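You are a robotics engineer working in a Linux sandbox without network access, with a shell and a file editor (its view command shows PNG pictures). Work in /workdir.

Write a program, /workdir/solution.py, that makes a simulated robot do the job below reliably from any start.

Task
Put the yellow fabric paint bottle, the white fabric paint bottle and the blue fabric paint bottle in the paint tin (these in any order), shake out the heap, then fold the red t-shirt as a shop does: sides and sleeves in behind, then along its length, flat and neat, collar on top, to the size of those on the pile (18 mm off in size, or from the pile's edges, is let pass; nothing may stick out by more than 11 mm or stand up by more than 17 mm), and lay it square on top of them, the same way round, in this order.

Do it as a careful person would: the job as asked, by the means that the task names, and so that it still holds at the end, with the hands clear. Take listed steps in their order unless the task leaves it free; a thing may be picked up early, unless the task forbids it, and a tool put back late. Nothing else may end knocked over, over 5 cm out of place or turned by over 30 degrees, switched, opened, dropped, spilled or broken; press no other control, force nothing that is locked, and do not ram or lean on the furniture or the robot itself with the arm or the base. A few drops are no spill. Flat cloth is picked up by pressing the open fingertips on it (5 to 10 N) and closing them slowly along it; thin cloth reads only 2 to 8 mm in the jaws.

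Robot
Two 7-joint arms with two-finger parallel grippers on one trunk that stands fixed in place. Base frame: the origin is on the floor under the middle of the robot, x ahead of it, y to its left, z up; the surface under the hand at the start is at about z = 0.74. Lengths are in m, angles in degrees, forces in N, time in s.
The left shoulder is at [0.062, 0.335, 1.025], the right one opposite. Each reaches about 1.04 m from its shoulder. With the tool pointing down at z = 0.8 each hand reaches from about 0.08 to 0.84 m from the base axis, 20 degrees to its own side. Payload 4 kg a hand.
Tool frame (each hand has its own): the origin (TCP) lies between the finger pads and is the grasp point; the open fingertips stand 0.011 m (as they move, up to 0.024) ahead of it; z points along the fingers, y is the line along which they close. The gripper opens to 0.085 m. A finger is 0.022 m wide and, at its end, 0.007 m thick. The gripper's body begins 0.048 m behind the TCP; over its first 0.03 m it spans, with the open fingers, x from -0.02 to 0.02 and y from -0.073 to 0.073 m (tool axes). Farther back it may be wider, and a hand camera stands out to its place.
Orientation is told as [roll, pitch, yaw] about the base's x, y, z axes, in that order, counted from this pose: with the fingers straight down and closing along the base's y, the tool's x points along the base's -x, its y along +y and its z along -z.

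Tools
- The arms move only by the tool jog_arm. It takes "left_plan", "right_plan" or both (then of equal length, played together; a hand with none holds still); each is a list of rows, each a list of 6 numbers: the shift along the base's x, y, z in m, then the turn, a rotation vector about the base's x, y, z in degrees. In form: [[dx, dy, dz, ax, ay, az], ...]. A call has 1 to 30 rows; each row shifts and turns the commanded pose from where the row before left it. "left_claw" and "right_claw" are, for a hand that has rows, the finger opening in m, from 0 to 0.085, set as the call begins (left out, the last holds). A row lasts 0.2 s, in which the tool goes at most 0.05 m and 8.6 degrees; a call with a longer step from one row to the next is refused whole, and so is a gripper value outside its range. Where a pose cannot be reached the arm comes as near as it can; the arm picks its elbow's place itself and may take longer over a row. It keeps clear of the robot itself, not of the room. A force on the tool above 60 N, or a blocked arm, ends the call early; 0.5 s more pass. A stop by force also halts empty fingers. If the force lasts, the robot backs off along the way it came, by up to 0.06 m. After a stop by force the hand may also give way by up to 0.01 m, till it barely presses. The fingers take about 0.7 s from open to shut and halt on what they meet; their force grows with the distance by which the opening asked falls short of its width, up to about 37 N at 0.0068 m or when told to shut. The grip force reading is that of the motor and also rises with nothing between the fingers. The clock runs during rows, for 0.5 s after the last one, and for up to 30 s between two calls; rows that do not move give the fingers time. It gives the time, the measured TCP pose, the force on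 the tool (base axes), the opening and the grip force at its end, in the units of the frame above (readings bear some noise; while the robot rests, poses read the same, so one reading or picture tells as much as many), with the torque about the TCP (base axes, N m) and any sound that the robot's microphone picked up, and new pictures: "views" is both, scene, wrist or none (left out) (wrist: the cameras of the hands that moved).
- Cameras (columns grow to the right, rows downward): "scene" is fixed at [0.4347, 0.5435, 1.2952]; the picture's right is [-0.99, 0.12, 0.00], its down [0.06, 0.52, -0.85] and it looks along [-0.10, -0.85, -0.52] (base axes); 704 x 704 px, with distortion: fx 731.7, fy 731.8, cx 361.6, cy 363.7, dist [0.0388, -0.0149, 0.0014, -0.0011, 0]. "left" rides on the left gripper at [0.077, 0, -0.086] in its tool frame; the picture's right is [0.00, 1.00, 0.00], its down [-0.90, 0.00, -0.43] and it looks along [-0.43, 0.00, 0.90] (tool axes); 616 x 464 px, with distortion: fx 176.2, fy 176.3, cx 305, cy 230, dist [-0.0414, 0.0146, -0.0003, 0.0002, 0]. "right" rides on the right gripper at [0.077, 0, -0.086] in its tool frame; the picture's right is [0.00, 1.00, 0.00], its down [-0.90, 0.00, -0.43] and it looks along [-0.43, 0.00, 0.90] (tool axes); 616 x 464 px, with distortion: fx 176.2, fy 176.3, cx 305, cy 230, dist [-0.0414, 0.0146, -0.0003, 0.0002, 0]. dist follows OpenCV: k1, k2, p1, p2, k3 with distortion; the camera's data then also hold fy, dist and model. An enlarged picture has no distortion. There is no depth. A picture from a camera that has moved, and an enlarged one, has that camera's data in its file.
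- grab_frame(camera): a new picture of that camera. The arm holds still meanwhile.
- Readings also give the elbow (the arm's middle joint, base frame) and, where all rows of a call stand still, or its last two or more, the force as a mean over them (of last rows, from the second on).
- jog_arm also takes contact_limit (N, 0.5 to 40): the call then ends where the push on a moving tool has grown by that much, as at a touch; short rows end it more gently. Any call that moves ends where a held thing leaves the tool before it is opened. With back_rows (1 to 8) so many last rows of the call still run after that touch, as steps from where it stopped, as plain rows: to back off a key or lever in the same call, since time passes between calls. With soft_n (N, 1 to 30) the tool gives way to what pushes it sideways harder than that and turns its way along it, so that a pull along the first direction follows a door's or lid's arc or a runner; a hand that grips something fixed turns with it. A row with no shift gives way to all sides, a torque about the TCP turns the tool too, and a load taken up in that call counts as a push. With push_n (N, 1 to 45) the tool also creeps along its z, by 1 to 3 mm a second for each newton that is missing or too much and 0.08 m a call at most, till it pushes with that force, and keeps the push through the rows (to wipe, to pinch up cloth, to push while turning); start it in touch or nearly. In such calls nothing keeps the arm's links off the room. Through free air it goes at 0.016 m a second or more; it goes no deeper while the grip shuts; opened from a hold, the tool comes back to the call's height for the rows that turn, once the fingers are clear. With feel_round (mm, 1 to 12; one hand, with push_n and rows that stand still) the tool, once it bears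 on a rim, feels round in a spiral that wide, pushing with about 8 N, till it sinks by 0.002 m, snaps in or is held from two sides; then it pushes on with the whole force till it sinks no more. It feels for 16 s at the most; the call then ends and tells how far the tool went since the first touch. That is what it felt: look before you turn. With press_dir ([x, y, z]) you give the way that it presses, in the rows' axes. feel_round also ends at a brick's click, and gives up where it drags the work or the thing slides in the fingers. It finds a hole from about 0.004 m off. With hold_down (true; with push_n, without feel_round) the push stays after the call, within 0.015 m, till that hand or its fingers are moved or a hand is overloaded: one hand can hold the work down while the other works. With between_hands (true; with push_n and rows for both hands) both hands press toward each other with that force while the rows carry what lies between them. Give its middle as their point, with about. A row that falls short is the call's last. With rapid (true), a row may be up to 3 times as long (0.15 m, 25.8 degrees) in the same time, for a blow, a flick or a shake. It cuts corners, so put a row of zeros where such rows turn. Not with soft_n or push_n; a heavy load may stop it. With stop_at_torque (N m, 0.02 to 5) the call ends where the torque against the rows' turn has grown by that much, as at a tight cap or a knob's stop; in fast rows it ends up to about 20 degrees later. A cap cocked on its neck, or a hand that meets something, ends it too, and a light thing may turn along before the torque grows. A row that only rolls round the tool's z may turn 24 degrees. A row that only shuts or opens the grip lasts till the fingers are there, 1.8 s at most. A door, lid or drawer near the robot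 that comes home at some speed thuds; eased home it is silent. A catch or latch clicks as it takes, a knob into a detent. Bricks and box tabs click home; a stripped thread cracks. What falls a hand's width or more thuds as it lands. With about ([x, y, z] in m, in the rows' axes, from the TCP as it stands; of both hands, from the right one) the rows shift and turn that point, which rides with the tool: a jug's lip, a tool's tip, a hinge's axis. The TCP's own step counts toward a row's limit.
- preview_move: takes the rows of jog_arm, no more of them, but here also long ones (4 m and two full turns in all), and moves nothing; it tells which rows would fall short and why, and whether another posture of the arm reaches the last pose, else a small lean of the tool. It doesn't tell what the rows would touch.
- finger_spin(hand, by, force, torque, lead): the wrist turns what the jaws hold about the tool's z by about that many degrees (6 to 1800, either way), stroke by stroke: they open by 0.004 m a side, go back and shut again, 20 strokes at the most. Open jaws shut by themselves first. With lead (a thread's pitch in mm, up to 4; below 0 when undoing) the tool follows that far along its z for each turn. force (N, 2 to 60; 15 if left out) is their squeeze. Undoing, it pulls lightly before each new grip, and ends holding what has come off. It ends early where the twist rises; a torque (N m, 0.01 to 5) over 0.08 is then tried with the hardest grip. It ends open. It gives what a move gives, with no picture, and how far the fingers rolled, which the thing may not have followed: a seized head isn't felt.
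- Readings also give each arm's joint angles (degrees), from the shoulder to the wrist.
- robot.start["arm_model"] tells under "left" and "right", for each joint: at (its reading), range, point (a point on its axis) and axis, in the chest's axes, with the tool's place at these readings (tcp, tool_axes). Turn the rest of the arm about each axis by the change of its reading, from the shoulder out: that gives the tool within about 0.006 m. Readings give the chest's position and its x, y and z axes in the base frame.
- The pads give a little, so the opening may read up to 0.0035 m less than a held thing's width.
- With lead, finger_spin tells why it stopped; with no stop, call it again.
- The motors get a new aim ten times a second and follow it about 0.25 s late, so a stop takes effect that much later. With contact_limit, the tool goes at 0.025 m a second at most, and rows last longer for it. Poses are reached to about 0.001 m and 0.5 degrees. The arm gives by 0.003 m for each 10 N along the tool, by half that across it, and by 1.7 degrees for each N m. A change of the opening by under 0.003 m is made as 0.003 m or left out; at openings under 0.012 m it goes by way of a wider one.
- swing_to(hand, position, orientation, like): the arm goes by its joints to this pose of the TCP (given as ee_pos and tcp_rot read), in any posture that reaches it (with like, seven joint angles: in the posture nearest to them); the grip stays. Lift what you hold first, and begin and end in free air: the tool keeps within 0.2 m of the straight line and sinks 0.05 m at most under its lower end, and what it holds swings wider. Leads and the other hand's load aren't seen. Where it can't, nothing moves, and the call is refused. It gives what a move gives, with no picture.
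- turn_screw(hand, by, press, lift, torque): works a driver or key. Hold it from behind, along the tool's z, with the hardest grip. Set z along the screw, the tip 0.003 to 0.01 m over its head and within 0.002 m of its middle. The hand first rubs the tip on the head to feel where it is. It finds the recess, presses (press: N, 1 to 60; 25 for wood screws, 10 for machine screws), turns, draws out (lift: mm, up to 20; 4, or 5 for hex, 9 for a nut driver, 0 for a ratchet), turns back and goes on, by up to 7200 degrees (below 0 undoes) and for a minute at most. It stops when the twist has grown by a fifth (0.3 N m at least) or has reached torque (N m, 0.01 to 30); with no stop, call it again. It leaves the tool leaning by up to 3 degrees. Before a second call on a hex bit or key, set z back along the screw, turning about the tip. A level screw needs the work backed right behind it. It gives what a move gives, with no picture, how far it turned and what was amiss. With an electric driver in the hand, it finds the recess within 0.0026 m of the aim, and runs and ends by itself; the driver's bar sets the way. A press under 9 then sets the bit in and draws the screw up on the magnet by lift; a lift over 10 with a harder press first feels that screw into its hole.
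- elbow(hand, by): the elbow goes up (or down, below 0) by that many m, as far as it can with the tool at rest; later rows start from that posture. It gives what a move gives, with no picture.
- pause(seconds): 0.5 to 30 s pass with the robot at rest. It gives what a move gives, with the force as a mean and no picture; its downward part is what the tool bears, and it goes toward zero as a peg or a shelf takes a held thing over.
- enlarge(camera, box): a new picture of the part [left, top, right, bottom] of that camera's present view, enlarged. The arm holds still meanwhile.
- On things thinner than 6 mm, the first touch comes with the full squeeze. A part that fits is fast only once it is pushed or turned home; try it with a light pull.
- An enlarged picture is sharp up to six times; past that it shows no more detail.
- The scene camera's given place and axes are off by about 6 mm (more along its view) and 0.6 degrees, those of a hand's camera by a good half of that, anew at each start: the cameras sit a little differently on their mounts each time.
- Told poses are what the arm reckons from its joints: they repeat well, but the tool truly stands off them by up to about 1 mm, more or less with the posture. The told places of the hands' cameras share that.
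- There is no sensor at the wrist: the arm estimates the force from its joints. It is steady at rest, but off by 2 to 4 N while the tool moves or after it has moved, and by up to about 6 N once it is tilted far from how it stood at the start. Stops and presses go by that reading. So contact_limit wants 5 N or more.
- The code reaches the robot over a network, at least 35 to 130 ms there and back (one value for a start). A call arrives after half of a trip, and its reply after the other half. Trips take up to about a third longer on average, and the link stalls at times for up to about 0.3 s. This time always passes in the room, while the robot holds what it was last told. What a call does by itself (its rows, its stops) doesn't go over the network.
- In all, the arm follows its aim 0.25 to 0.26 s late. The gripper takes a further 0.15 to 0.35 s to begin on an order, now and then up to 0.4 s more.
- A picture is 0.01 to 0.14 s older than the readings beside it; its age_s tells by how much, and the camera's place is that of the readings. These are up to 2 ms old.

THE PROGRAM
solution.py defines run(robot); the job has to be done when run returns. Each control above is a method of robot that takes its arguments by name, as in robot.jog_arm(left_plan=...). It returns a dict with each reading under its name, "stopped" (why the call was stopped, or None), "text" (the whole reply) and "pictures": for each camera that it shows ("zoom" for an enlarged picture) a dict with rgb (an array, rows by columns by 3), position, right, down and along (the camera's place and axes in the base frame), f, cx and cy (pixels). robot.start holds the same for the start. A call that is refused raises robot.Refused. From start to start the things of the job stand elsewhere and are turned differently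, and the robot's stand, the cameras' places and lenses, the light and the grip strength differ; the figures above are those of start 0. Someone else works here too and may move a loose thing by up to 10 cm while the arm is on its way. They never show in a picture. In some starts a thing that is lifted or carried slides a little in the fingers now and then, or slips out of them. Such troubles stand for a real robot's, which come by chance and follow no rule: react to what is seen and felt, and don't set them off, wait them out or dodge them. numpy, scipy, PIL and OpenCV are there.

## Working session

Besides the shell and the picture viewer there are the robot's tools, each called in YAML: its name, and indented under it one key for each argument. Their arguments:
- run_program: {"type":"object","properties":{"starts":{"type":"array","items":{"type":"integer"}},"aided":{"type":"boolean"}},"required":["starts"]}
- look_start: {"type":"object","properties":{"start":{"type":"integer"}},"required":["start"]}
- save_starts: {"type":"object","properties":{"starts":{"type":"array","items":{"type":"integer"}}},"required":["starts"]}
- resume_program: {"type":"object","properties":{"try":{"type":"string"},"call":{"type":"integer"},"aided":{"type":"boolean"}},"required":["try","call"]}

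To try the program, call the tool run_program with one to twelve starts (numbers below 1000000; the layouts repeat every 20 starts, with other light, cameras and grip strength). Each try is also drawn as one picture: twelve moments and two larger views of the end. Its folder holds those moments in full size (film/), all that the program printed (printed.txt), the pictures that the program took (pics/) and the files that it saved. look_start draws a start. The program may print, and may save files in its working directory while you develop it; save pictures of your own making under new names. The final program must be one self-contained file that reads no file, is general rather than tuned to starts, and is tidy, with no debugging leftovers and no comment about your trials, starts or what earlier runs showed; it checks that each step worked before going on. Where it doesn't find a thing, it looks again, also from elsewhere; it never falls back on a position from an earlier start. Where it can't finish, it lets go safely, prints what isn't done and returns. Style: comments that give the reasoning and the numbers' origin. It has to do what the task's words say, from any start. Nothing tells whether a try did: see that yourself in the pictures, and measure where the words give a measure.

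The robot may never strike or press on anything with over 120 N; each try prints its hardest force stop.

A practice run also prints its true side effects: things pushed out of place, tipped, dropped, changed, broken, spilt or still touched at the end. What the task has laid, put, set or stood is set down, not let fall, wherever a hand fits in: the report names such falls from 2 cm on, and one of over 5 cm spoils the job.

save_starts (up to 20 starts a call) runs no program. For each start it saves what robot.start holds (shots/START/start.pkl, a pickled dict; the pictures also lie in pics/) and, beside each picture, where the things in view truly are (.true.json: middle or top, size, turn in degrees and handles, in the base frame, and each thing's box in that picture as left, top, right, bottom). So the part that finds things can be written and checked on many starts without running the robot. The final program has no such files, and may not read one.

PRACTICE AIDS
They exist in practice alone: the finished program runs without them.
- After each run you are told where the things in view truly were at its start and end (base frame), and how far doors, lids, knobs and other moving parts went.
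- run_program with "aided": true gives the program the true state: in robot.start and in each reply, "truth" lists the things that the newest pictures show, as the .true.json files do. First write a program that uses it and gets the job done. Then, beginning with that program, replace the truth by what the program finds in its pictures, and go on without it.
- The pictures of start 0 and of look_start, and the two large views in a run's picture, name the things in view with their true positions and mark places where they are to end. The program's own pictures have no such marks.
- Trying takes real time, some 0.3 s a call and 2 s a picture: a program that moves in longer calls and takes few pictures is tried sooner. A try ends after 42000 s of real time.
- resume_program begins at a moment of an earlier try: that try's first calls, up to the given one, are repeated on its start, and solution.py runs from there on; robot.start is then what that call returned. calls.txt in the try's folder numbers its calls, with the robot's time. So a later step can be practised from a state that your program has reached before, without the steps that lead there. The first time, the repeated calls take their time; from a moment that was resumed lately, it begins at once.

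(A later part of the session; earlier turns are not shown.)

```bash
cd /workdir; cat src/c_shape.py src/c2_things.py
```

```text
# ---------------------------------------------------------------- the shirt's shape

# The shirt's pattern as it lies flat: (up from the hem, sideways from the middle).
HALF_PATTERN = [(0, 0), (0, 0.172), (0.272, 0.175), (0.26, 0.215), (0.35, 0.275), (0.425, 0.155),
                (0.465, 0.066), (0.472, 0.056), (0.459, 0.03), (0.455, 0)]
PATTERN = np.array(HALF_PATTERN + [(v, -u) for v, u in HALF_PATTERN[-2:0:-1]])
HEM, CUFF = PATTERN[1], PATTERN[4]


def pattern_edge():
    """Points every 6 mm round the pattern, and the outward normals there."""
    points, normals = [], []
    for a, b in zip(PATTERN, np.roll(PATTERN, -1, 0)):
        count = max(1, round(np.linalg.norm(b - a) / 0.006))
        points += [a + (b - a) * (k + 0.5) / count for k in range(count)]
        normals += [turned(unit(b - a), 90)] * count
    return np.array(points), np.array(normals)


EDGE, OUTWARDS = pattern_edge()
BOTTOM, SIDES = EDGE[:, 0] == 0, (EDGE[:, 0] > 0) & (EDGE[:, 0] < 0.22)
SLEEVE_TOPS, YOKE = (EDGE[:, 0] > 0.35) & (EDGE[:, 0] < 0.425), EDGE[:, 0] > 0.425
# Any crease looks like the straight hem or side, so those count half as much as the top edge.
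EDGE_WEIGHT = np.where(EDGE[:, 0] > 0.25, 1.0, 0.5)
EDGE_WEIGHT /= EDGE_WEIGHT.sum()
COVER = 12.0


class Lie:
    """How a thing lies on the table: the place of its origin and the heading of its axis.

    The shirt's origin is the middle of its hem, and its axis runs from there to the collar.
    """

    def __init__(self, origin, axis):
        self.origin, self.axis = np.array(origin, float), wrapped(axis)

    def place(self, spot):
        return self.origin + turned(spot, self.axis)

    def spot(self, place):
        return turned(np.asarray(place) - self.origin, -self.axis)


class Shirt:
    """What a top view shows of the red shirt, and the lie of the pattern that its outline fits best."""

    def __init__(self, view):
        self.view = view
        self.mask, self.outline = largest_patch(opened(closed(is_red(view), 1), 1))
        self.points, self.field = GRID[self.mask], signed_distance(self.mask)
        self.area, self.lie = len(self.points) * CELL ** 2, None

    def fitting(self, lie, slack=0.008):
        """For each edge point of the pattern: is there cloth just inside it and none just outside?"""
        return ((sample(self.field, lie.place(EDGE - slack * OUTWARDS)) < 0)
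                & (sample(self.field, lie.place(EDGE + slack * OUTWARDS)) > 0))

    def refined(self, lie):
        for slack in (0.014, 0.008):
            edge = EDGE[self.fitting(lie, slack)]
            if len(edge) > 10:
                x = least_squares(lambda x: sample(self.field, Lie(x[:2], x[2]).place(edge)), [*lie.origin, lie.axis],
                                  x_scale=[0.01, 0.01, 2], diff_step=1e-4, loss="cauchy", f_scale=0.004, max_nfev=20).x
                lie = Lie(x[:2], x[2])
        return lie

    def guesses(self):
        """The best place of the pattern for each heading, by correlation on a 6 mm grid."""
        coarse = np.pad(cv2.GaussianBlur(self.mask.astype(np.float32), (0, 0), 3)[::3, ::3], 30)
        rims = np.r_[EDGE - 0.012 * OUTWARDS, EDGE + 0.012 * OUTWARDS]
        found = []
        for axis in range(-180, 180, 4):
            def cells(spots):
                return np.round(turned(spots - [0.24, 0], axis) / (3 * CELL) + 55).astype(np.int32)
            kernel = np.zeros((111, 111), np.float32)
            cv2.fillPoly(kernel, [cells(PATTERN)[:, ::-1]], COVER * (3 * CELL) ** 2)
            np.add.at(kernel, tuple(cells(rims).T), np.r_[EDGE_WEIGHT, -EDGE_WEIGHT])
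            _, score, _, (column, row) = cv2.minMaxLoc(cv2.filter2D(coarse, -1, kernel, borderType=cv2.BORDER_CONSTANT))
            found.append((score, Lie(ORIGIN + 3 * CELL * (np.array([row, column]) - 30) - 0.24 * way(axis), axis)))
        peaks = [now for k, now in enumerate(found) if now[0] >= max(found[k - 1][0], found[(k + 1) % len(found)][0])]
        return [lie for _, lie in sorted(peaks, key=lambda pair: -pair[0])[:8]]

    def stray(self, lie):
        """The area of cloth that lies outside the pattern."""
        inside = np.zeros(self.mask.shape, np.uint8)
        cv2.fillPoly(inside, [np.round((lie.place(EDGE + 0.004 * OUTWARDS) - ORIGIN) / CELL).astype(np.int32)[:, ::-1]], 1)
        return (self.mask & (inside == 0)).sum() * CELL ** 2

    def match(self, guesses=None):
        def score(lie):
            return (EDGE_WEIGHT @ np.mean([self.fitting(lie, slack) for slack in (0.006, 0.012, 0.024)], 0)
                    - COVER * self.stray(lie))
        guesses = guesses or self.guesses()
        self.lie = max(guesses + [self.refined(lie) for lie in guesses], key=score)
        return self

    def shows(self, part, slack=0.008):
        """The share of a part of the pattern's edge that lies where it should."""
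        return self.fitting(self.lie, slack)[part].mean()

    def tip(self, near, direction, radius, depth):
        """The middle of the cloth within `depth` of its farthest point that way, round about `near`."""
        distance = np.linalg.norm(self.points - near, axis=1)
        about = self.points[distance <= max(radius, distance.min())]
        farthest = about[(about @ direction).argmax()]
        return self.points[np.linalg.norm(self.points - farthest, axis=1) < depth].mean(0)

    def hem_corner(self, side):
        return self.tip(self.lie.place(HEM * [1, side]), turned([-1, side], self.lie.axis), 0.07, 0.004)

    def cuff(self, side):
        """Where the sleeve's top edge lies as in the pattern, so does its cuff; else it is sought more widely."""
        radius = 0.04 if self.shows(SLEEVE_TOPS & (side * EDGE[:, 1] > 0), 0.012) > 0.7 else 0.15
        return self.tip(self.lie.place(CUFF * [1, side]), turned([0.3, side], self.lie.axis), radius, 0.035)

    def hem_is_free(self):
        """Both hem corners lie near their places, with a straight edge between them and sides behind."""
        corners = np.array([self.hem_corner(side) for side in (1, -1)])
        return (np.linalg.norm(self.lie.spot(corners) - HEM * [[1, 1], [1, -1]], axis=1).max() < 0.06
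                and 0.26 < np.linalg.norm(corners[0] - corners[1]) < 0.37
                and abs(sample(self.field, np.linspace(*corners, 20))).max() < 0.025
                and self.shows(SIDES, 0.03) > 0.6)

    def try_near_hem(self):
        """Take the two corners nearest the robot for the hem's, if they look like it."""
        left, right = (self.tip(self.points.mean(0), np.array([-1, side]), 1, 0.004) for side in (1, -1))
        matched, self.lie = self.lie, Lie((left + right) / 2, heading(left - right) - 90)
        if not self.hem_is_free():
            self.lie = matched

    def hem_is_unrolled(self):
        """A hem rolled under falls 14 mm or more short of the pattern's; stretched, it lies up to 30 mm beyond."""
        return self.fitting(Lie(self.lie.place([-0.008, 0]), self.lie.axis), 0.022)[BOTTOM].mean() > 0.85

    def yoke_is_free(self):
        return self.area > 0.075 and self.shows(YOKE, 0.012) > 0.5

    def shows_print(self):
        """Whether the print is on top: seen where the pattern has it, well inside the outline."""
        chest = (abs(self.lie.spot(GRID) - [0.29, 0]) < [0.09, 0.06]).all(-1) & (self.field < -0.015)
        return (is_print(self.view) & chest).sum() > 60

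    def lies_flat(self):
        return (not self.shows_print() and self.hem_is_unrolled()
                and min(self.shows(part, 0.014) for part in (SIDES, YOKE)) > 0.85)


# ---------------------------------------------------------------- the other things

TIN_SIZE, TIN_RIM = np.array([0.14, 0.09]), TABLE + 0.035
TRAY_SIZE, TRAY_RIM = np.array([0.31, 0.27]), TABLE + 0.015
PILE_SIZE, PILE_TOP = np.array([0.244, 0.215]), TABLE + 0.047
PACKET_TOP = 0.02                  # a folded shirt's thickness
BOTTLE_MIDDLE = TABLE + 0.05
MAT_SIDE = 0.4175
HUES = {"yellow": is_yellow, "blue": is_blue}
BOX_EDGE = np.array([p for s in np.linspace(-0.42, 0.42, 20) for side in (-0.5, 0.5) for p in ((s, side), (side, s))])


def convex_patch(places):
    patch = np.zeros(GRID.shape[:2], np.uint8)
    if len(places):
        cv2.fillConvexPoly(patch, cv2.convexHull(np.round((places - ORIGIN) / CELL).astype(np.int32)[:, ::-1]), 1)
    return patch > 0


def bounding_box(outline, axis=None):
    """The rectangle round an outline along that axis, or else along the tightest one's long side."""
    if axis is None:
        _, (first, second), angle = cv2.minAreaRect(outline.astype(np.float32))
        axis = angle + 90 * (second > first)
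    low, high = (bound(turned(outline, -axis), 0) for bound in (np.min, np.max))
    return Lie(turned((low + high) / 2, axis), axis), high - low + CELL


def sides(outline, lie, along):
    """How far left (first row) and right (second row) an outline reaches at places along a lie's axis."""
    spots = lie.spot(outline)
    return np.array([[bound(spots[abs(spots[:, 0] - v) < 0.006, 1], default=0) for v in along]
                     for bound in (max, min)])


def squared_box(outline, axis):
    """The rectangle round a folded shirt whose axis runs midway between the shirt's two sides."""
    for _ in range(3):
        box, size = bounding_box(outline, axis)
        along = np.linspace(-0.36, 0.36, 13) * size[0]
        axis += np.degrees(np.arctan(np.polyfit(along, sides(outline, box, along).mean(0), 1)[0]))
    return bounding_box(outline, axis)


def fitted_box(patch, size, guess):
    """A rectangle of known size fitted to a patch's edge; None if under half of it agrees."""
    edge, field = size * BOX_EDGE, signed_distance(patch)

    def misses(x):
        return sample(field, Lie(x[:2], x[2]).place(edge))
    x = [*guess.origin, guess.axis]
    for scale in (0.01, 0.003):
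        x = least_squares(misses, x, x_scale=[0.01, 0.01, 4], loss="cauchy", f_scale=scale).x
    return Lie(x[:2], x[2]) if (abs(misses(x)) < 0.004).mean() > 0.5 else None


def over_table(picture, height):
    """Where in a top view at that height the table lies behind, not the floor or the robot."""
    eye = np.array(picture["position"])
    return on_table(eye[:2] + (GRID - eye[:2]) * (eye[2] - TABLE) / (eye[2] - height))


def find_tin(picture):
    """The tin is the largest patch of bluish grey on the table."""
    patch, outline = largest_patch(opened(closed(is_grey(top_view(picture, TIN_RIM))
                                                 & over_table(picture, TIN_RIM), 1), 1))
    if patch.sum() * CELL ** 2 < 0.6 * TIN_SIZE.prod():
        return None
    return fitted_box(patch, TIN_SIZE, bounding_box(outline)[0])


def white_parts(picture, view, height, tin):
    """Outside the tin, whatever is grey; inside it, what is brighter than its floor round about."""
    light = cv2.GaussianBlur(view[..., 2].astype(np.float32), (0, 0), 1.5)
    labels = closed(grown(is_yellow(view) | is_blue(view), 3), 8)
    grey = is_grey(view) & ~labels & (light > np.median(light[(light > 0) & on_table(GRID)]))
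    if tin is None:
        return [grey]
    corners = tin.place(TIN_SIZE / 2 * [[1, 1], [1, -1], [-1, -1], [-1, 1]])
    eye = np.array(picture["position"])
    hidden = grown(convex_patch(np.concatenate([eye[:2] + (corners - eye[:2]) * (eye[2] - height) / (eye[2] - z)
                                                for z in (TABLE, TIN_RIM)])), 1)
    floor = cv2.morphologyEx(light, cv2.MORPH_OPEN, np.ones((19, 19)))
    return [grey & ~hidden, grey & hidden & (light > 1.3 * floor) & (light > 0.6 * light[grey].max(initial=0))]


def find_bottle(picture, colour, tin, height=BOTTLE_MIDDLE):
    """A bottle's image at that height: its middle, its heading to the nozzle, and its length."""
    view = top_view(picture, height)
    free = over_table(picture, height) & (GRID[..., 1] > -0.45) & ~largest_patch(closed(is_red(view), 7))[0]
    if colour == "white":
        masks = white_parts(picture, view, height, tin)
    else:
        masks = [closed(opened(HUES[colour](view) & free, 1), 7)]       # bridging the 22 mm label
    for mask in masks:
        body = largest_patch(opened(closed(mask & free, 1), 3))[0]
        if 0.0003 < body.sum() * CELL ** 2 < 0.004:
            whole = convex_patch(GRID[opened(mask, 1) & free & grown(body, 12)])
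            box, size = bounding_box(largest_patch(whole)[1])
            nozzle_ahead = box.spot(GRID[whole].mean(0))[0] < 0
            return Lie(GRID[body].mean(0), box.axis + 180 * (not nozzle_ahead)), size[0]
    return None, 0


def find_pile(picture, is_cloth, height):
    """The top shirt's middle and its heading to the collar, which is the end away from its star."""
    view = top_view(picture, height)
    outline = largest_patch(opened(closed(is_cloth(view), 1), 2))[1]
    patch = convex_patch(outline)
    star = GRID[is_yellow(view) & patch]
    if len(star) < 50 or abs(patch.sum() * CELL ** 2 / PILE_SIZE.prod() - 0.95) > 0.25:
        return None
    return squared_box(outline, heading(GRID[patch].mean(0) - star.mean(0)))[0]


def find_tray(picture, guess):
    """The tray's rim is a pale line 4 mm wide: the rectangle near `guess` that is darker on both sides."""
    light = np.log(channels(top_view(picture, TRAY_RIM))[2] + 5)
    best = np.array([*guess.origin, guess.axis])
    for step, count in (([0.002, 0.002, 0.8], 8), ([0.0007, 0.0007, 0.25], 3)):
        tries = best + step * np.mgrid[(slice(-count, count + 1),) * 3].reshape(3, -1).T
        inner, rim, outer = (sample(light, [Lie(x[:2], x[2]).place((TRAY_SIZE + more) * BOX_EDGE) for x in tries])
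                             for more in (-0.014, -0.005, 0.004))
        contrast = np.clip(rim - np.maximum(inner, outer), 0, 0.4).mean(1)
        best = tries[contrast.argmax()]
    return Lie(best[:2], best[2]) if contrast.max() > 0.08 else None


def remounted(picture, error):
    """The picture with its camera shifted (three figures, m) and tilted (two, rad), in the camera's own axes."""
    axes = np.array([picture[k] for k in ("right", "down", "along")])
    right, down, along = Rotation.from_rotvec([*error[3:5], 0]).as_matrix().T @ axes
    return dict(picture, position=picture["position"] + error[:3] @ axes, right=right, down=down, along=along)


def mount_error(pictures):
    """How a hand's camera sits on its mount: the error that makes the mat the same square in all views.

    A roll of the camera cannot be told from a turn of the mat, so it is left out.
    """
    edges = []
    for picture in pictures:
        view = top_view(picture, TABLE)
        outline = largest_patch(opened(is_mat(view), 3))[1]
        pixels = project(picture, np.c_[outline, np.full(len(outline), TABLE)])[::3]
        edges.append(np.c_[(pixels - [picture["cx"], picture["cy"]]) / picture["f"], np.ones(len(pixels))])
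    box = bounding_box(outline)[0]
    spread = np.repeat([0.0035, np.radians(0.35)], [3, 2])          # the cameras' stated tolerance

    def misses(x):
        mat, off = Lie(x[5:7], x[7]), [x[:5] / spread * 0.003]
        for picture, edge in zip(pictures, edges):
            eye = remounted(picture, x[:5])
            rays = edge @ [eye["right"], eye["down"], eye["along"]]
            places = eye["position"][:2] + rays[:, :2] * (TABLE - eye["position"][2]) / rays[:, 2:]
            off.append(abs(mat.spot(places)).max(1) - MAT_SIDE / 2)
        return np.concatenate(off)
    x = np.r_[np.zeros(5), box.origin, box.axis]
    limit = np.r_[3 * spread, np.full(3, np.inf)]
    for scale in (0.004, 0.001):
        x = least_squares(misses, x, bounds=(-limit, limit), x_scale=[*spread, 0.003, 0.003, 0.5],
                          loss="cauchy", f_scale=scale).x
    return x[:5] if (abs(misses(x)) < 0.002).mean() > 0.6 else np.zeros(5)
```

```bash
cd /workdir; cat src/d_move.py src/e_table.py
```

```text
# ---------------------------------------------------------------- moving the arms

FINGERTIP = 0.024                  # the shut fingertips stand this far ahead of the TCP
UPPER_ARM, FOREARM, HAND = 0.42, 0.314, 0.309 + FINGERTIP      # lengths from the arm model
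READING_ZERO = np.diag([-1.0, 1.0, -1.0])     # the tool's axes at a reading of [0, 0, 0]
DOWN = np.diag([1.0, -1.0, -1.0])             # fingers down, camera towards +x
STILL = [0.0] * 6


def stop(xy, z, yaw, lean=(0.0, 0.0)):
    """A waypoint: the fingertips' place, the camera's heading, and the fingers' lean in degrees."""
    return np.array([xy[0], xy[1], z, yaw, lean[0], lean[1]], float)


def leaned(lean):
    return Rotation.from_rotvec([lean[1], -lean[0], 0], degrees=True).as_matrix()


def spun(yaw):
    return Rotation.from_euler("z", yaw, degrees=True).as_matrix() @ DOWN


class Arms:
    """Both arms, moved along waypoints."""

    def __init__(self, robot):
        self.robot, self.state = robot, robot.start
        chest = np.array(robot.start["chest position"])
        self.shoulder = {hand: chest + robot.start["arm_model"][hand]["point"][1] for hand in BOTH}
        self.yaw = {hand: 0.0 for hand in BOTH}
        self.mount = {hand: np.zeros(5) for hand in BOTH}

    def bearing(self, hand, xy):
        return heading(np.asarray(xy[:2]) - self.shoulder[hand][:2])

    def reach(self, hand, xy):
        return np.linalg.norm(np.asarray(xy[:2]) - self.shoulder[hand][:2])

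    def width(self, hand):
        return self.state[hand + "_width"]

    def measured(self, hand):
        axes = Rotation.from_euler("xyz", self.state[hand + "_tcp_rot"], degrees=True).as_matrix()
        return np.array(self.state[hand + "_ee_pos"]), axes @ READING_ZERO

    def here(self, hand, up=0.0):
        """The waypoint at which the hand stands, or one straight above it."""
        tcp, axes = self.measured(hand)
        fingers = axes[:, 2]
        lean = unit(fingers[:2]) * np.degrees(np.arccos(np.clip(-fingers[2], -1, 1)))
        yaw = heading((leaned(lean).T @ axes)[:, 0])
        tip = tcp + FINGERTIP * fingers
        return stop(tip, tip[2] + up, self.yaw[hand] + wrapped(yaw - self.yaw[hand]), lean)

    def pose(self, hand, point):
        """TCP and axes for a waypoint, the fingers leaning out or in only as far as reach demands.

        That keeps the elbow bent by 35 to 140 degrees (wrist 0.27 to 0.70 m from the shoulder)
        and the wrist 14 degrees short of its limit.
        """
        extra = np.array(sorted(np.arange(-40, 90, 0.5), key=abs))
        leans = point[4:] + extra[:, None] * way(self.bearing(hand, point))
        size = np.maximum(np.linalg.norm(leans, axis=1), 1e-6)
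        fingers = np.c_[leans * (np.sin(np.radians(size)) / size)[:, None], -np.cos(np.radians(size))]
        wrist = point[:3] - HAND * fingers - self.shoulder[hand]
        span, flat = np.linalg.norm(wrist, axis=1), np.linalg.norm(wrist[:, :2], axis=1)
        slope = np.arctan2(wrist[:, 2], flat) - np.arccos(
            np.clip((span ** 2 + FOREARM ** 2 - UPPER_ARM ** 2) / (2 * span * FOREARM), -1, 1))
        forearm = np.c_[wrist[:, :2] * (np.cos(slope) / flat)[:, None], np.sin(slope)]
        fits = (span > 0.27) & (span < 0.70) & ((forearm * fingers).sum(1) > np.cos(np.radians(103)))
        k = fits.argmax() if fits.any() else span.argmin()
        return point[:3] - FINGERTIP * fingers[k], leaned(leans[k]) @ spun(point[3])

    def jaws_across(self, hand, xy, across, later=()):
        """The camera heading that makes the jaws close along `across` with the least wrist roll.

        `later` lists (place, further turn) that the hand is to reach with the same grip.
        """
        def roll(yaw):
            return max(abs(yaw + turn - self.bearing(hand, place)) for place, turn in ((xy, 0), *later))
        return min((wrapped(across + 90, 180) + k for k in (-180, 0, 180)), key=roll)

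    def level_lean(self, hand, xy, yaw, least=0):
        """A lean about the jaws' own line, so that both fingertips meet the table together."""
        outwards = way(yaw) * np.sign(way(yaw) @ way(self.bearing(hand, xy)))
        for size in sorted(range(-30, 56, 2), key=lambda size: abs(size - least)):
            point = stop(xy, TABLE + 0.01, yaw, size * outwards)
            if abs(self.pose(hand, point)[1][2, 1]) < 0.02:
                break
        return point[4:]

    def rows(self, paths, step):
        """Rows for the hands, in step with each other, each within a row's limits."""
        tracks = {}
        for hand, path in paths.items():
            tracks[hand] = [self.here(hand)] + list(path)
        poses = {hand: [self.measured(hand)] for hand in paths}
        for leg in range(len(next(iter(paths.values())))):
            change = [track[leg + 1] - track[leg] for track in tracks.values()]
            count = max(int(max(np.linalg.norm(c[:3]) / 0.006, np.linalg.norm(c[3:]))) for c in change) + 1
            for (hand, track), c in zip(tracks.items(), change):
                poses[hand] += [self.pose(hand, track[leg] + c * (k + 1) / count) for k in range(count)]
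        turn = 8.4 * max(1, step / 0.05)
        pace = 1e-6
        for track in poses.values():
            places, axes = np.array([p for p, _ in track]), Rotation.from_matrix([r for _, r in track])
            pace = np.maximum(pace, np.maximum(np.linalg.norm(np.diff(places, axis=0), axis=1) / step,
                                               np.degrees((axes[1:] * axes[:-1].inv()).magnitude()) / turn))
        clock = np.r_[0, np.cumsum(pace)]
        ticks = np.linspace(0, clock[-1], int(clock[-1]) + 2)
        plans = {}
        for hand, track in poses.items():
            places = np.array([np.interp(ticks, clock, c) for c in np.array([p for p, _ in track]).T]).T
            axes = Slerp(clock, Rotation.from_matrix([r for _, r in track]))(ticks)
            plans[hand] = np.c_[np.diff(places, axis=0),
                                (axes[1:] * axes[:-1].inv()).as_rotvec(degrees=True)].tolist()
        return plans

    def jog(self, plans, claws=None, **options):
        options.update({hand + "_plan": plan for hand, plan in plans.items()})
        options.update({hand + "_claw": width for hand, width in (claws or {}).items()})
        self.state = self.robot.jog_arm(**options)
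        return not self.state["stopped"]

    def move(self, paths, step=0.049, claws=None, rest=0, **options):
        """Follow a list of waypoints with each hand, `step` metres a row. False if stopped."""
        plans = {hand: plan + [STILL] * rest for hand, plan in self.rows(paths, step).items()}
        if step > 0.05:
            options["rapid"] = True
        for hand, path in paths.items():
            self.yaw[hand] = (self.here(hand)[3] + path[-1][3]) / 2     # within half a turn of any stop
        return all(self.jog({hand: plan[first:first + 30] for hand, plan in plans.items()}, claws, **options)
                   for first in range(0, len(next(iter(plans.values()))), 30))

    def grip(self, claws, **options):
        return self.jog({hand: [STILL] for hand in claws}, claws, **options)

    def swing(self, hand, point, like):
        tcp, axes = self.pose(hand, point)
        reading = Rotation.from_matrix(axes @ READING_ZERO).as_euler("xyz", degrees=True)
        with suppress(self.robot.Refused):                      # the arm then keeps its posture
            self.state = self.robot.swing_to(hand=hand, position=tcp.tolist(), orientation=reading.tolist(), like=like)
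            self.yaw[hand] = point[3]

    def look(self, hand, middle, half, height):
        """An enlarged picture of a rectangle of the table from where that hand's camera is now."""
        tcp, axes = self.measured(hand)
        camera = dict(self.robot.start["pictures"][hand], position=tcp + axes @ [0.077, 0, -0.086],
                      right=axes[:, 1], down=axes @ [-0.903, 0, -0.43], along=axes @ [-0.43, 0, 0.903])
        rows, columns = camera["rgb"].shape[:2]
        corners = np.asarray(middle) + half * np.array([[1, 1], [1, -1], [-1, 1], [-1, -1]])
        pixels = project(camera, np.c_[corners, np.full(4, height)])
        first = np.clip(pixels.min(0), 0, [columns - 40, rows - 40])
        last = np.clip(pixels.max(0), first + 39, [columns - 1, rows - 1])
        reply = self.robot.enlarge(camera=hand, box=[int(n) for n in (*first, *last)])
        return remounted(reply["pictures"]["zoom"], self.mount[hand])


# ---------------------------------------------------------------- looking about

PARK = {"left": stop((0.50, 0.20), 1.0, -15), "right": stop((0.48, -0.33), 1.15, 0, (5, 0))}
POSTURE = {"left": [20, 22, 0, 84, 0, 75, 0], "right": [0, 12, 0, 70, 0, 95, 0]}      # elbows up
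CAMERA_OUT = 0.077                 # the hand's camera stands this far beside the fingers


class Stuck(Exception):
    """The job cannot go on."""


class Slipped(Exception):
    """The fingers missed or lost what they were to hold, or a move was stopped."""


class Untidy(Exception):
    """The shirt has not come to lie as the fold wants it."""


def park(arms):
    """Both hands open and high up: the left one aside, the right one's camera over the mat."""
    left, right = arms.here("left"), arms.here("right")
    left[:2] += np.clip(-0.22 - left[1], 0, 0.1) * unit([-0.2, 1])       # first out from under the right arm
    left[2], right[2] = max(left[2], 0.88), max(right[2], 0.92)
    arms.move({"left": [left, PARK["left"]], "right": [right, PARK["right"]]}, step=0.09,
              claws=dict.fromkeys(BOTH, 0.085), rest=1)
    for hand in BOTH:
        joints = arms.state[hand + "_joint angles"]
        if abs(joints[2]) > 35 or joints[5] < 10:                         # the elbow has wandered sideways
            arms.swing(hand, PARK[hand], POSTURE[hand])


def look_down(arms, hand, xy, z, half, yaw=0.0):
    """A picture from straight above a place, with the fingertips at that height."""
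    arms.move({hand: [stop(xy - CAMERA_OUT * way(yaw), z, yaw)]}, rest=1)
    return arms.look(hand, xy, half, 0.77)


def search(arms, hand, lookouts, z, half, find):
    """Look down on one place after another till `find` makes something of the picture."""
    for xy in lookouts:
        found = find(look_down(arms, hand, np.array(xy), z, half))
        if found is not None:
            return found
    return None


def calibrate(arms):
    """Find how the right camera sits on its mount, from three views of the mat."""
    pictures = []
    for yaw in (-85, 85, 0):
        arms.move({"right": [PARK["right"] + [0, 0, 0, yaw, 0, 0]]}, step=0.09, rest=2)
        pictures.append(arms.look("right", (0.56, -0.34), 0.36, TABLE))
    arms.mount["right"] = mount_error(pictures)
    note("mount", arms.mount["right"].round(4))  #D


# ---------------------------------------------------------------- the bottles

BOTTLE_LOOKOUTS = [(0.46, 0.0), (0.46, 0.12), (0.5, -0.2), (0.66, 0.0)]
BOTTLE_GRIP = 0.026                # 4 mm under the bottle's width squeezes it with about 22 N
BOTTLE_LOW, BOTTLE_HIGH = TABLE + 0.026, TABLE + 0.125     # at its shoulder; its foot above the others


def holds_bottle(arms):
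    return arms.width("left") > BOTTLE_GRIP + 0.002


def locate_bottle(arms, colour):
    def find(picture):
        tin = find_tin(picture)
        bottle = find_bottle(picture, colour, tin)[0]
        return tin and bottle and (tin, bottle)
    return search(arms, "left", BOTTLE_LOOKOUTS, 1.0, 0.24, find)


def across_tin(tin):
    """The hand's heading at which the jaws close across the tin, where there is room for them."""
    return wrapped(tin.axis + 90, 180) - 90


def take_bottle(arms, place, z, yaw, lean=(0, 0)):
    """Come down along the fingers, grip, and lift."""
    low = stop(place, z, yaw, lean)
    back = np.r_[-arms.pose("left", low)[1][:, 2], 0, 0, 0]
    arms.move({"left": [low + 0.08 * back]}, claws={"left": 0.06})
    if arms.move({"left": [low]}, contact_limit=8):
        arms.grip({"left": BOTTLE_GRIP})
    if not arms.move({"left": [stop(place, BOTTLE_HIGH, yaw, lean)]}, step=0.03) or not holds_bottle(arms):
        raise Slipped


def carry_bottle(arms, point):
    if not arms.move({"left": [point]}, step=0.03, rest=1) or not holds_bottle(arms):
        raise Slipped


def leave_bottle(arms, low):
    """Lower the bottle till it stands, open and rise. It may hang up to 2 cm lower than it was taken."""
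    carry_bottle(arms, low + [0, 0, 0.045, 0, 0, 0])
    arms.move({"left": [low]}, contact_limit=6)
    if arms.here("left")[2] > low[2] + 0.027:                   # that is the tin's rim or another bottle
        carry_bottle(arms, stop(low, BOTTLE_HIGH, low[3], low[4:]))
        return False
    arms.grip({"left": 0.046})
    back = np.r_[-arms.measured("left")[1][:, 2], 0, 0, 0]
    arms.move({"left": [arms.here("left") + 0.06 * back, stop(low, BOTTLE_HIGH, low[3])]})
    return True


def turn_bottle(arms, bottle, axis):
    """Turn a lying bottle where it lies."""
    turn = wrapped(axis - bottle.axis)
    yaw = arms.jaws_across("left", bottle.origin, bottle.axis + 90, [(bottle.origin, turn)])
    take_bottle(arms, bottle.origin, TABLE + 0.008, yaw)
    leave_bottle(arms, stop(bottle.origin, TABLE + 0.004, yaw + turn))


def stand_bottle(arms, bottle):
    """Take a lying bottle with the fingers leaning 55 degrees to its foot, and tip them back by 90."""
    yaw = wrapped(bottle.axis + 180)
    take_bottle(arms, bottle.origin + 0.02 * way(yaw), TABLE + 0.009, yaw, 55 * way(yaw))
    carry_bottle(arms, stop(bottle.origin, BOTTLE_HIGH, yaw, -35 * way(yaw)))
    leave_bottle(arms, stop(bottle.origin, TABLE + 0.003, yaw, -35 * way(yaw)))


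def move_bottle(arms, colour, place, tin, slot):
    """One go at a bottle. It is looked at anew right before it is taken, and so is the tin."""
    yaw = across_tin(tin)
    for _ in range(3):                                          # till the camera is straight above it
        picture = look_down(arms, "left", place, BOTTLE_HIGH, 0.13, yaw)
        bottle, length = find_bottle(picture, colour, tin)
        note("bottle", colour, bottle and (bottle.origin.round(3), round(bottle.axis)), round(length, 3))  #D
        if bottle is None:
            return
        if np.linalg.norm(bottle.origin - place) < 0.02:
            break
        place = bottle.origin
    if length > 0.05:                                           # a standing one is 0.03 across
        bottle = find_bottle(picture, colour, tin, TABLE + 0.018)[0] or bottle
        to_shoulder = arms.bearing("left", place) + 180
        if abs(wrapped(bottle.axis - to_shoulder)) > 35:
            return turn_bottle(arms, bottle, to_shoulder)
        return stand_bottle(arms, bottle)
    arms.move({"left": [stop(bottle.origin, BOTTLE_LOW + 0.08, yaw)]}, claws={"left": 0.06}, rest=1)
    again = find_bottle(arms.look("left", bottle.origin, 0.1, 0.77), colour, tin)[0]
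    note("again", again and again.origin.round(3))  #D
    if again is None or np.linalg.norm(again.origin - bottle.origin) > 0.015:
        return
    take_bottle(arms, bottle.origin, BOTTLE_LOW, yaw)
    for _ in range(4):
        carry_bottle(arms, stop(tin.origin + slot * way(yaw), BOTTLE_HIGH, yaw))
        seen = find_tin(arms.look("left", tin.origin, 0.17, 0.77))
        note("tin", tin.origin.round(3), round(tin.axis), seen and (seen.origin.round(3), round(seen.axis)))  #D
        if seen is None or np.linalg.norm(seen.origin - tin.origin) > 0.012:
            tin = search(arms, "left", BOTTLE_LOOKOUTS, 1.0, 0.24, find_tin) or tin
            yaw = across_tin(tin)
            carry_bottle(arms, stop(tin.origin + slot * way(yaw), BOTTLE_HIGH, yaw))
        if leave_bottle(arms, stop(tin.origin + slot * way(yaw), BOTTLE_LOW - 0.003, yaw)):
            return
    carry_bottle(arms, stop(bottle.origin, BOTTLE_HIGH, yaw))
    leave_bottle(arms, stop(bottle.origin, BOTTLE_LOW - 0.003, yaw))      # back where it stood


def bottles_into_tin(arms):
    """Stand the bottles in a row along the tin, 4 cm apart."""
    missing = []
    for colour, slot in (("white", 0.0), ("yellow", -0.04), ("blue", 0.04)):
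        for _ in range(8):
            tin, bottle = locate_bottle(arms, colour) or (None, None)
            note("locate", colour, tin and (tin.origin.round(3), round(tin.axis), bottle.origin.round(3)))  #D
            if tin is None or (abs(tin.spot(bottle.origin)) < TIN_SIZE / 2).all():
                break
            try:
                move_bottle(arms, colour, bottle.origin, tin, slot)
            except Slipped:
                note("SLIPPED")  #D
            arms.move({"left": [arms.here("left", 0.04)]}, claws={"left": 0.085})
        if tin is None or (abs(tin.spot(bottle.origin)) > TIN_SIZE / 2).any():
            missing.append(colour)
    if missing:
        raise Stuck("not seen in it: " + ", ".join(missing))


# ---------------------------------------------------------------- the tray with the pile

ASIDE = Lie((0.39, -0.865), 0)     # at the table's right end, clear of the spread shirt
TRAY_LOOKOUTS = [(0.44, -0.7), (0.46, -0.55), (0.48, -0.82), (0.68, -0.6), (0.68, -0.3)]


class Tray:
    """The tray under the pile, headed to the collars. It is slid aside, up to the folded shirt, and back."""

    def __init__(self, arms):
        self.arms = arms
        self.lie = self.pile = self.home = self.expected = None

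    def find(self, picture):
        """The pile and the tray. Under the red shirt the tray is also sought where it was left."""
        for is_cloth, height in ((is_green, PILE_TOP), (is_red, PILE_TOP + PACKET_TOP)):
            pile = find_pile(picture, is_cloth, height)
            lie = pile and find_tray(picture, pile)
            if lie:
                return pile, lie
        lie = self.expected and find_tray(picture, self.expected)
        return lie and (lie, lie)

    def locate(self):
        lookouts = ([self.expected.origin] if self.expected else []) + TRAY_LOOKOUTS
        found = search(self.arms, "right", lookouts, 1.08, 0.27, self.find)
        if found is None:
            raise Stuck("the pile is not to be seen")
        note("pile", *[(lie.origin.round(4), round(lie.axis, 1)) for lie in found])  #D
        self.pile, self.lie = found
        self.expected = self.lie

    def slide(self, route):
        """Slide it through a list of lies by the rim at the collar end, where the pile leaves most room."""
        def rim(x, y, axis):
            return stop([x, y] + (TRAY_SIZE[0] / 2 - 0.002) * way(axis), TABLE + 0.007, axis + 90)
        arms = self.arms
        lies = np.array([[*lie.origin, wrapped(lie.axis + 80) - 80] for lie in [self.lie] + route])
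        first = rim(*lies[0])
        arms.move({"right": [first + [0, 0, 0.15, 0, 0, 0], first + [0, 0, 0.015, 0, 0, 0]]}, claws={"right": 0.026})
        if arms.move({"right": [first]}, contact_limit=8) and arms.grip({"right": 0}) and arms.width("right") > 0.002:
            self.home, self.expected = self.home or self.lie, route[-1]
            arms.move({"right": [rim(*lie) for a, b in zip(lies, lies[1:])
                                 for lie in np.linspace(a, b, int(abs(a[2] - b[2]) / 10) + 2)[1:]]}, step=0.04)
        arms.grip({"right": 0.022})
        arms.move({"right": [arms.here("right", 0.13)]})

    def bring(self, route):
        """Slide it along the route, and on from wherever it stays behind."""
        for _ in range(5):
            self.locate()
            gaps = np.array([[np.linalg.norm(lie.origin - self.lie.origin), abs(wrapped(lie.axis - self.lie.axis))]
                             for lie in route])
            if (gaps[-1] < [0.015, 5]).all():
                return
            self.slide(route[(gaps @ [1, 0.002]).argmin():])    # a degree moves the rim by 2 mm
        raise Stuck("the tray does not slide to its place")
```

```bash
cd /workdir; cat src/f_cloth.py
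```

```text
# ---------------------------------------------------------------- handling cloth

SIDE = {"left": 1, "right": -1}
# Where the shirt is folded: the middle of its hem and its heading. Both arms reach all of it there.
WORK = Lie((0.285, -0.39), 15)


def survey(arms):
    """The shirt as the parked right hand sees it."""
    for middle, half in (((0.565, -0.34), 0.37), ((0.6, -0.4), 0.6)):
        shirt = Shirt(top_view(arms.look("right", middle, half, TABLE), TABLE + 0.005))
        if shirt.area > 0.015:                                  # a tight heap covers 0.028
            return shirt

    def find(picture):
        shirt = Shirt(top_view(picture, TABLE + 0.005))
        return shirt if shirt.area > 0.015 else None
    shirt = search(arms, "right", TRAY_LOOKOUTS, 1.08, 0.4, find)
    if shirt is None:
        raise Stuck("the red shirt is not to be seen")
    return shirt


def pinch(arms, grips, opening, leans=None, height=TABLE):
    """Press the open fingertips on the cloth with 7 N and close them. `grips` has (place, yaw) by hand."""
    paths = {}
    for hand, (place, yaw) in grips.items():
        lean = arms.level_lean(hand, place, yaw, (leans or {}).get(hand, 0))
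        z = height + 0.004 + 0.011 * np.sin(np.radians(np.linalg.norm(lean)))       # half a finger's width
        paths[hand] = [stop(place, level, yaw, lean) for level in (height + 0.13, z + 0.05, z)]
    arms.move(paths, claws=dict.fromkeys(grips, opening))
    if max(np.linalg.norm((arms.here(hand) - path[-1])[:3]) for hand, path in paths.items()) > 0.03:
        raise Slipped
    if height > TABLE + 0.02:                                   # on the tray the cloth's height is not known
        arms.move({hand: [arms.here(hand, TABLE + 0.005 - height)] for hand in grips}, contact_limit=6)
    arms.jog({hand: [STILL] * 3 for hand in grips}, push_n=7)
    arms.grip(dict.fromkeys(grips, 0), push_n=7)
    check_held(arms, grips)


def check_held(arms, hands):
    if min(arms.width(hand) for hand in hands) < 0.0008:        # empty jaws read 0, cloth 1.5 mm or more
        raise Slipped


def carry(arms, paths, holding=None, **options):
    if not arms.move(paths, **options):
        raise Slipped
    check_held(arms, holding or paths)


def release(arms, hands, opening=0.04):
    """Open just so far that the fingers stay on the cloth they held, and draw them out lengthwise."""
    arms.grip(dict.fromkeys(hands, opening))
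    arms.move({hand: [arms.here(hand, 0.015) - np.r_[0.03 * arms.measured(hand)[1][:, 2], 0, 0, 0]]
               for hand in hands})


def let_go(arms):
    """Bring down whatever cloth a hand still holds, open both hands and park them."""
    for hand in BOTH:
        point = arms.here(hand)
        if 0.0008 < arms.width(hand) < 0.015 and point[2] > TABLE + 0.1:
            other = BOTH[hand == "left"]
            paths = {hand: [stop((0.52, -0.33 + 0.1 * SIDE[hand]), TABLE + 0.08, point[3])]}
            paths[other] = [stop((0.52, -0.33 + 0.25 * SIDE[other]), TABLE + 0.15, arms.here(other)[3])]
            arms.move(paths)
    release(arms, BOTH, 0.06)
    park(arms)


def shake(arms, hands, depth):
    if not arms.jog({hand: [[0, 0, -depth, 0, 0, 0], STILL, [0, 0, depth, 0, 0, 0], STILL] for hand in hands},
                    rapid=True):
        raise Slipped


class Hold:
    """Both hands on the cloth, moved like the ends of a bar."""

    def __init__(self, arms, longest=1.0):
        self.arms, self.first = arms, {hand: arms.here(hand) for hand in BOTH}
        bar = self.first["left"] - self.first["right"]
        self.middle, self.line = (self.first["left"] + self.first["right"])[:2] / 2, heading(bar)
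        self.span = min(np.linalg.norm(bar[:3]), longest)

    def at(self, middle, height, line, lean=(0, 0)):
        return {hand: stop(middle + SIDE[hand] * self.span / 2 * way(line), TABLE + height,
                           self.first[hand][3] + wrapped(line - self.line), lean) for hand in BOTH}

    def follow(self, *stops, **options):
        carry(self.arms, {hand: [both[hand] for both in stops] for hand in BOTH}, **options)

    def shake_out(self, middle, height, line):
        """Lift the shirt clear of the table, and shake it once."""
        self.follow(self.at(self.middle, 0.14, self.line),
                    self.at((self.middle + middle) / 2, 0.8 * height, (self.line + line) / 2),
                    self.at(middle, height, line), step=0.07, rest=1)
        shake(self.arms, BOTH, 0.06)


# ---------------------------------------------------------------- shaking out

def lay_away(hold):
    """Lay the hanging shirt down away from the robot, as far out as both hands reach.

    It hangs 0.34 long between the cuffs; 6 cm of dragging turn its lower end out behind.
    """
    y = WORK.origin[1]
    hold.shake_out(np.array([0.28, y]), 0.42, 90)
    hold.follow(*(hold.at(np.array([x, y]), height, 90)
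                  for x, height in ((0.29, 0.34), (0.39, 0.30), (0.64, 0.05), (0.68, 0.014))))
    release(hold.arms, BOTH)


def lay_by_hem(hold):
    """Lay the shirt down towards the robot, collar first. It hangs 0.46 long from the hem's corners."""
    line, lean = WORK.axis + 90, 10 * way(WORK.axis)
    hold.shake_out(WORK.place([0.56, 0]), 0.53, line)
    hold.follow(*(hold.at(WORK.place([v, 0]), height, line, lean * (height < 0.1))
                  for v, height in ((0.555, 0.47), (0.43, 0.40), (0.37, 0.33), (0.10, 0.05), (0.05, 0.022),
                                    (0.02, 0.014))))
    release(hold.arms, BOTH)


def trail(arms, place, across):
    """Hang the shirt from the right hand, and draw it over the table so that its lowest end trails.

    Gives the place of that end, and its distance from the hand.
    """
    pinch(arms, {"right": (place, grip_yaw(arms, "right", place, across))}, 0.05)
    yaw, high = arms.here("right")[3], np.array([0.68, -0.05])
    carry(arms, {"right": [arms.here("right", 0.15), stop(high, 1.39, yaw)],
                 "left": [arms.here("left"), stop((0.5, 0.3), 1.05, -15)]}, ["right"], step=0.08, rest=1)
    shake(arms, ["right"], 0.08)
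    carry(arms, {"right": [stop(high, 1.30, yaw), stop((0.55, -0.62), 0.84, yaw)],
                 "left": [arms.here("left"), stop((0.60, -0.05), 0.98, -35, (12, -10))]}, ["right"])
    shirt, held = Shirt(top_view(arms.look("left", (0.65, -0.18), 0.25, TABLE), TABLE + 0.005)), arms.here("right")
    if shirt.area < 0.003:
        raise Slipped
    far = shirt.outline[np.linalg.norm(shirt.outline - held[:2], axis=1).argmax()]
    tail = shirt.tip(far, unit(far - held[:2]), 0.05, 0.04)
    note("tail", tail.round(3), np.linalg.norm(np.r_[tail, TABLE] - held[:3]).round(3))  #D
    return tail, np.linalg.norm(np.r_[tail, TABLE] - held[:3])


def hang(arms, place, across, by_cuff=False):
    """Hang the shirt from a cuff, take the hem's corner that then hangs lowest, and shake it out between them.

    Those two lie over 0.40 apart. A shorter tail tells of a grip somewhere in the body; hanging the
    shirt by its tail twice more then leads to a hem corner and from there to a cuff.
    """
    tail, span = trail(arms, place, across)
    for _ in range(0 if by_cuff or span > 0.40 else 2):
        arms.move({"right": [arms.here("right", -0.06)], "left": [PARK["left"]]})
        release(arms, ["right"], 0.06)
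        tail, span = trail(arms, tail, 0)
    pinch(arms, {"left": (tail, arms.bearing("left", tail))}, 0.05)
    lay_away(Hold(arms, 0.52))


def grip_yaw(arms, hand, place, across, turn=0):
    """Jaws closing along `across`; but far out, where the hand must lean, across its way from the shoulder."""
    bearing = arms.bearing(hand, place)
    if arms.reach(hand, place) > 0.70 and abs(wrapped(across + 90 - bearing, 180)) > 35:
        return bearing
    return arms.jaws_across(hand, place, across, [(WORK.place([0.25, 0.15 * SIDE[hand]]), turn)])


def within_reach(arms, places):
    """Leaning by 35 degrees a hand reaches 0.9 on the table; the arms must not cross."""
    return (5 < heading(places["left"] - places["right"]) < 165
            and all(arms.reach(hand, place) < 0.9 for hand, place in places.items()))


def take_both(arms, places, across, opening):
    turn = wrapped(WORK.axis + 90 - heading(places["left"] - places["right"]))
    pinch(arms, {hand: (place, grip_yaw(arms, hand, place, across, turn)) for hand, place in places.items()}, opening)


def take_hem(arms, lie, corners):
    inwards = unit(corners["right"] - corners["left"])
    take_both(arms, {hand: corner + 0.012 * way(lie.axis) + 0.016 * SIDE[hand] * inwards
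                     for hand, corner in corners.items()}, lie.axis, 0.04)
    lay_by_hem(Hold(arms))


def take_cuffs(arms, _, cuffs):
    pinch(arms, {hand: (cuff, arms.bearing(hand, cuff)) for hand, cuff in cuffs.items()}, 0.045)
    lay_away(Hold(arms, 0.52))


def neighbouring_ends(arms, shirt):
    """Of a shirt lying as a triangle: its apex and the nearer end of its long side, by hand."""
    outline = shirt.outline[::2]
    first, second = np.unravel_index(np.linalg.norm(outline[:, None] - outline, axis=2).argmax(), (len(outline),) * 2)
    apex = outline[abs((outline - outline[first]) @ turned(unit(outline[second] - outline[first]), 90)).argmax()]
    for end in sorted(outline[[first, second]], key=lambda end: np.linalg.norm(end - apex)):
        pair = [shirt.tip(point, unit(point - shirt.points.mean(0)), 0.03, 0.035) for point in (apex, end)]
        for places in (dict(zip(BOTH, pair)), dict(zip(BOTH, pair[::-1]))):
            if np.linalg.norm(end - apex) > 0.24 and within_reach(arms, places):
                return places
    return None


def spread_further(arms, shirt, done):
    """Do the move that opens this shirt most, and give its name.

    Laid down by the hem it is flat; laid down by the cuffs its hem is free. It comes to lie face
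    down only if the right hand holds the wearer's right side, so else it is hung from that cuff.
    """
    left_side = -1 if shirt.shows_print() else 1
    chest_seen = shirt.shows_print() or shirt.area > 0.12 or shirt.area > 0.09 and shirt.shows(YOKE, 0.014) > 0.9
    # A hem that lies rolled under stays so when it is taken again; hanging free, it unrolls.
    hem_helps = done[-3:] != ["hem"] * 3 and (done[-1:] != ["hem"] or shirt.hem_is_unrolled())
    for name, free, find, take in (("hem", hem_helps and shirt.hem_is_free(), shirt.hem_corner, take_hem),
                                   ("cuffs", done[-2:] != ["cuffs"] * 2 and shirt.yoke_is_free(), shirt.cuff, take_cuffs)):
        if not free:
            continue
        for side in [left_side] if chest_seen else [1, -1]:
            places = {hand: find(side * SIDE[hand]) for hand in BOTH}
            if within_reach(arms, places):
                note("OP", name, places)  #D
                take(arms, shirt.lie, places)
                return name
        note("OP right cuff")  #D
        hang(arms, shirt.cuff(-left_side), shirt.lie.axis, by_cuff=True)
        return "hang"
    places = neighbouring_ends(arms, shirt) if shirt.area > 0.06 and done[-1:] != ["ends"] else None
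    if places:
        note("OP ends", places)  #D
        take_both(arms, places, heading(places["left"] - places["right"]) + 90, 0.045)
        lay_by_hem(Hold(arms, 0.36))
        return "ends"
    middle = shirt.points.mean(0)
    far = shirt.outline[np.linalg.norm(shirt.outline - middle, axis=1).argmax()]
    note("OP heap")  #D
    hang(arms, shirt.tip(far, unit(far - middle), 0.05, 0.04), heading(far - middle) + 90)
    return "hang"


def spread(arms):
    """Shake the shirt out till it lies flat, face down, with its hem at the robot."""
    done = []
    for _ in range(14):
        shirt = survey(arms).match()
        if done[-1:] == ["cuffs"] and not shirt.hem_is_free():  # a muddled yoke misleads the match
            shirt.try_near_hem()
        describe("STATE", shirt)  #D
        if (shirt.lies_flat() and np.linalg.norm(shirt.lie.origin - WORK.origin) < 0.04
                and abs(wrapped(shirt.lie.axis - WORK.axis)) < 7):
            return shirt
        if overtime(): raise Stuck("overtime")  #D
        try:
            done.append(spread_further(arms, shirt, done))
            park(arms)
        except Slipped:
            note("SLIPPED")  #D
            done.append("slip")
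            let_go(arms)
    raise Stuck("the shirt does not come to lie flat")
```

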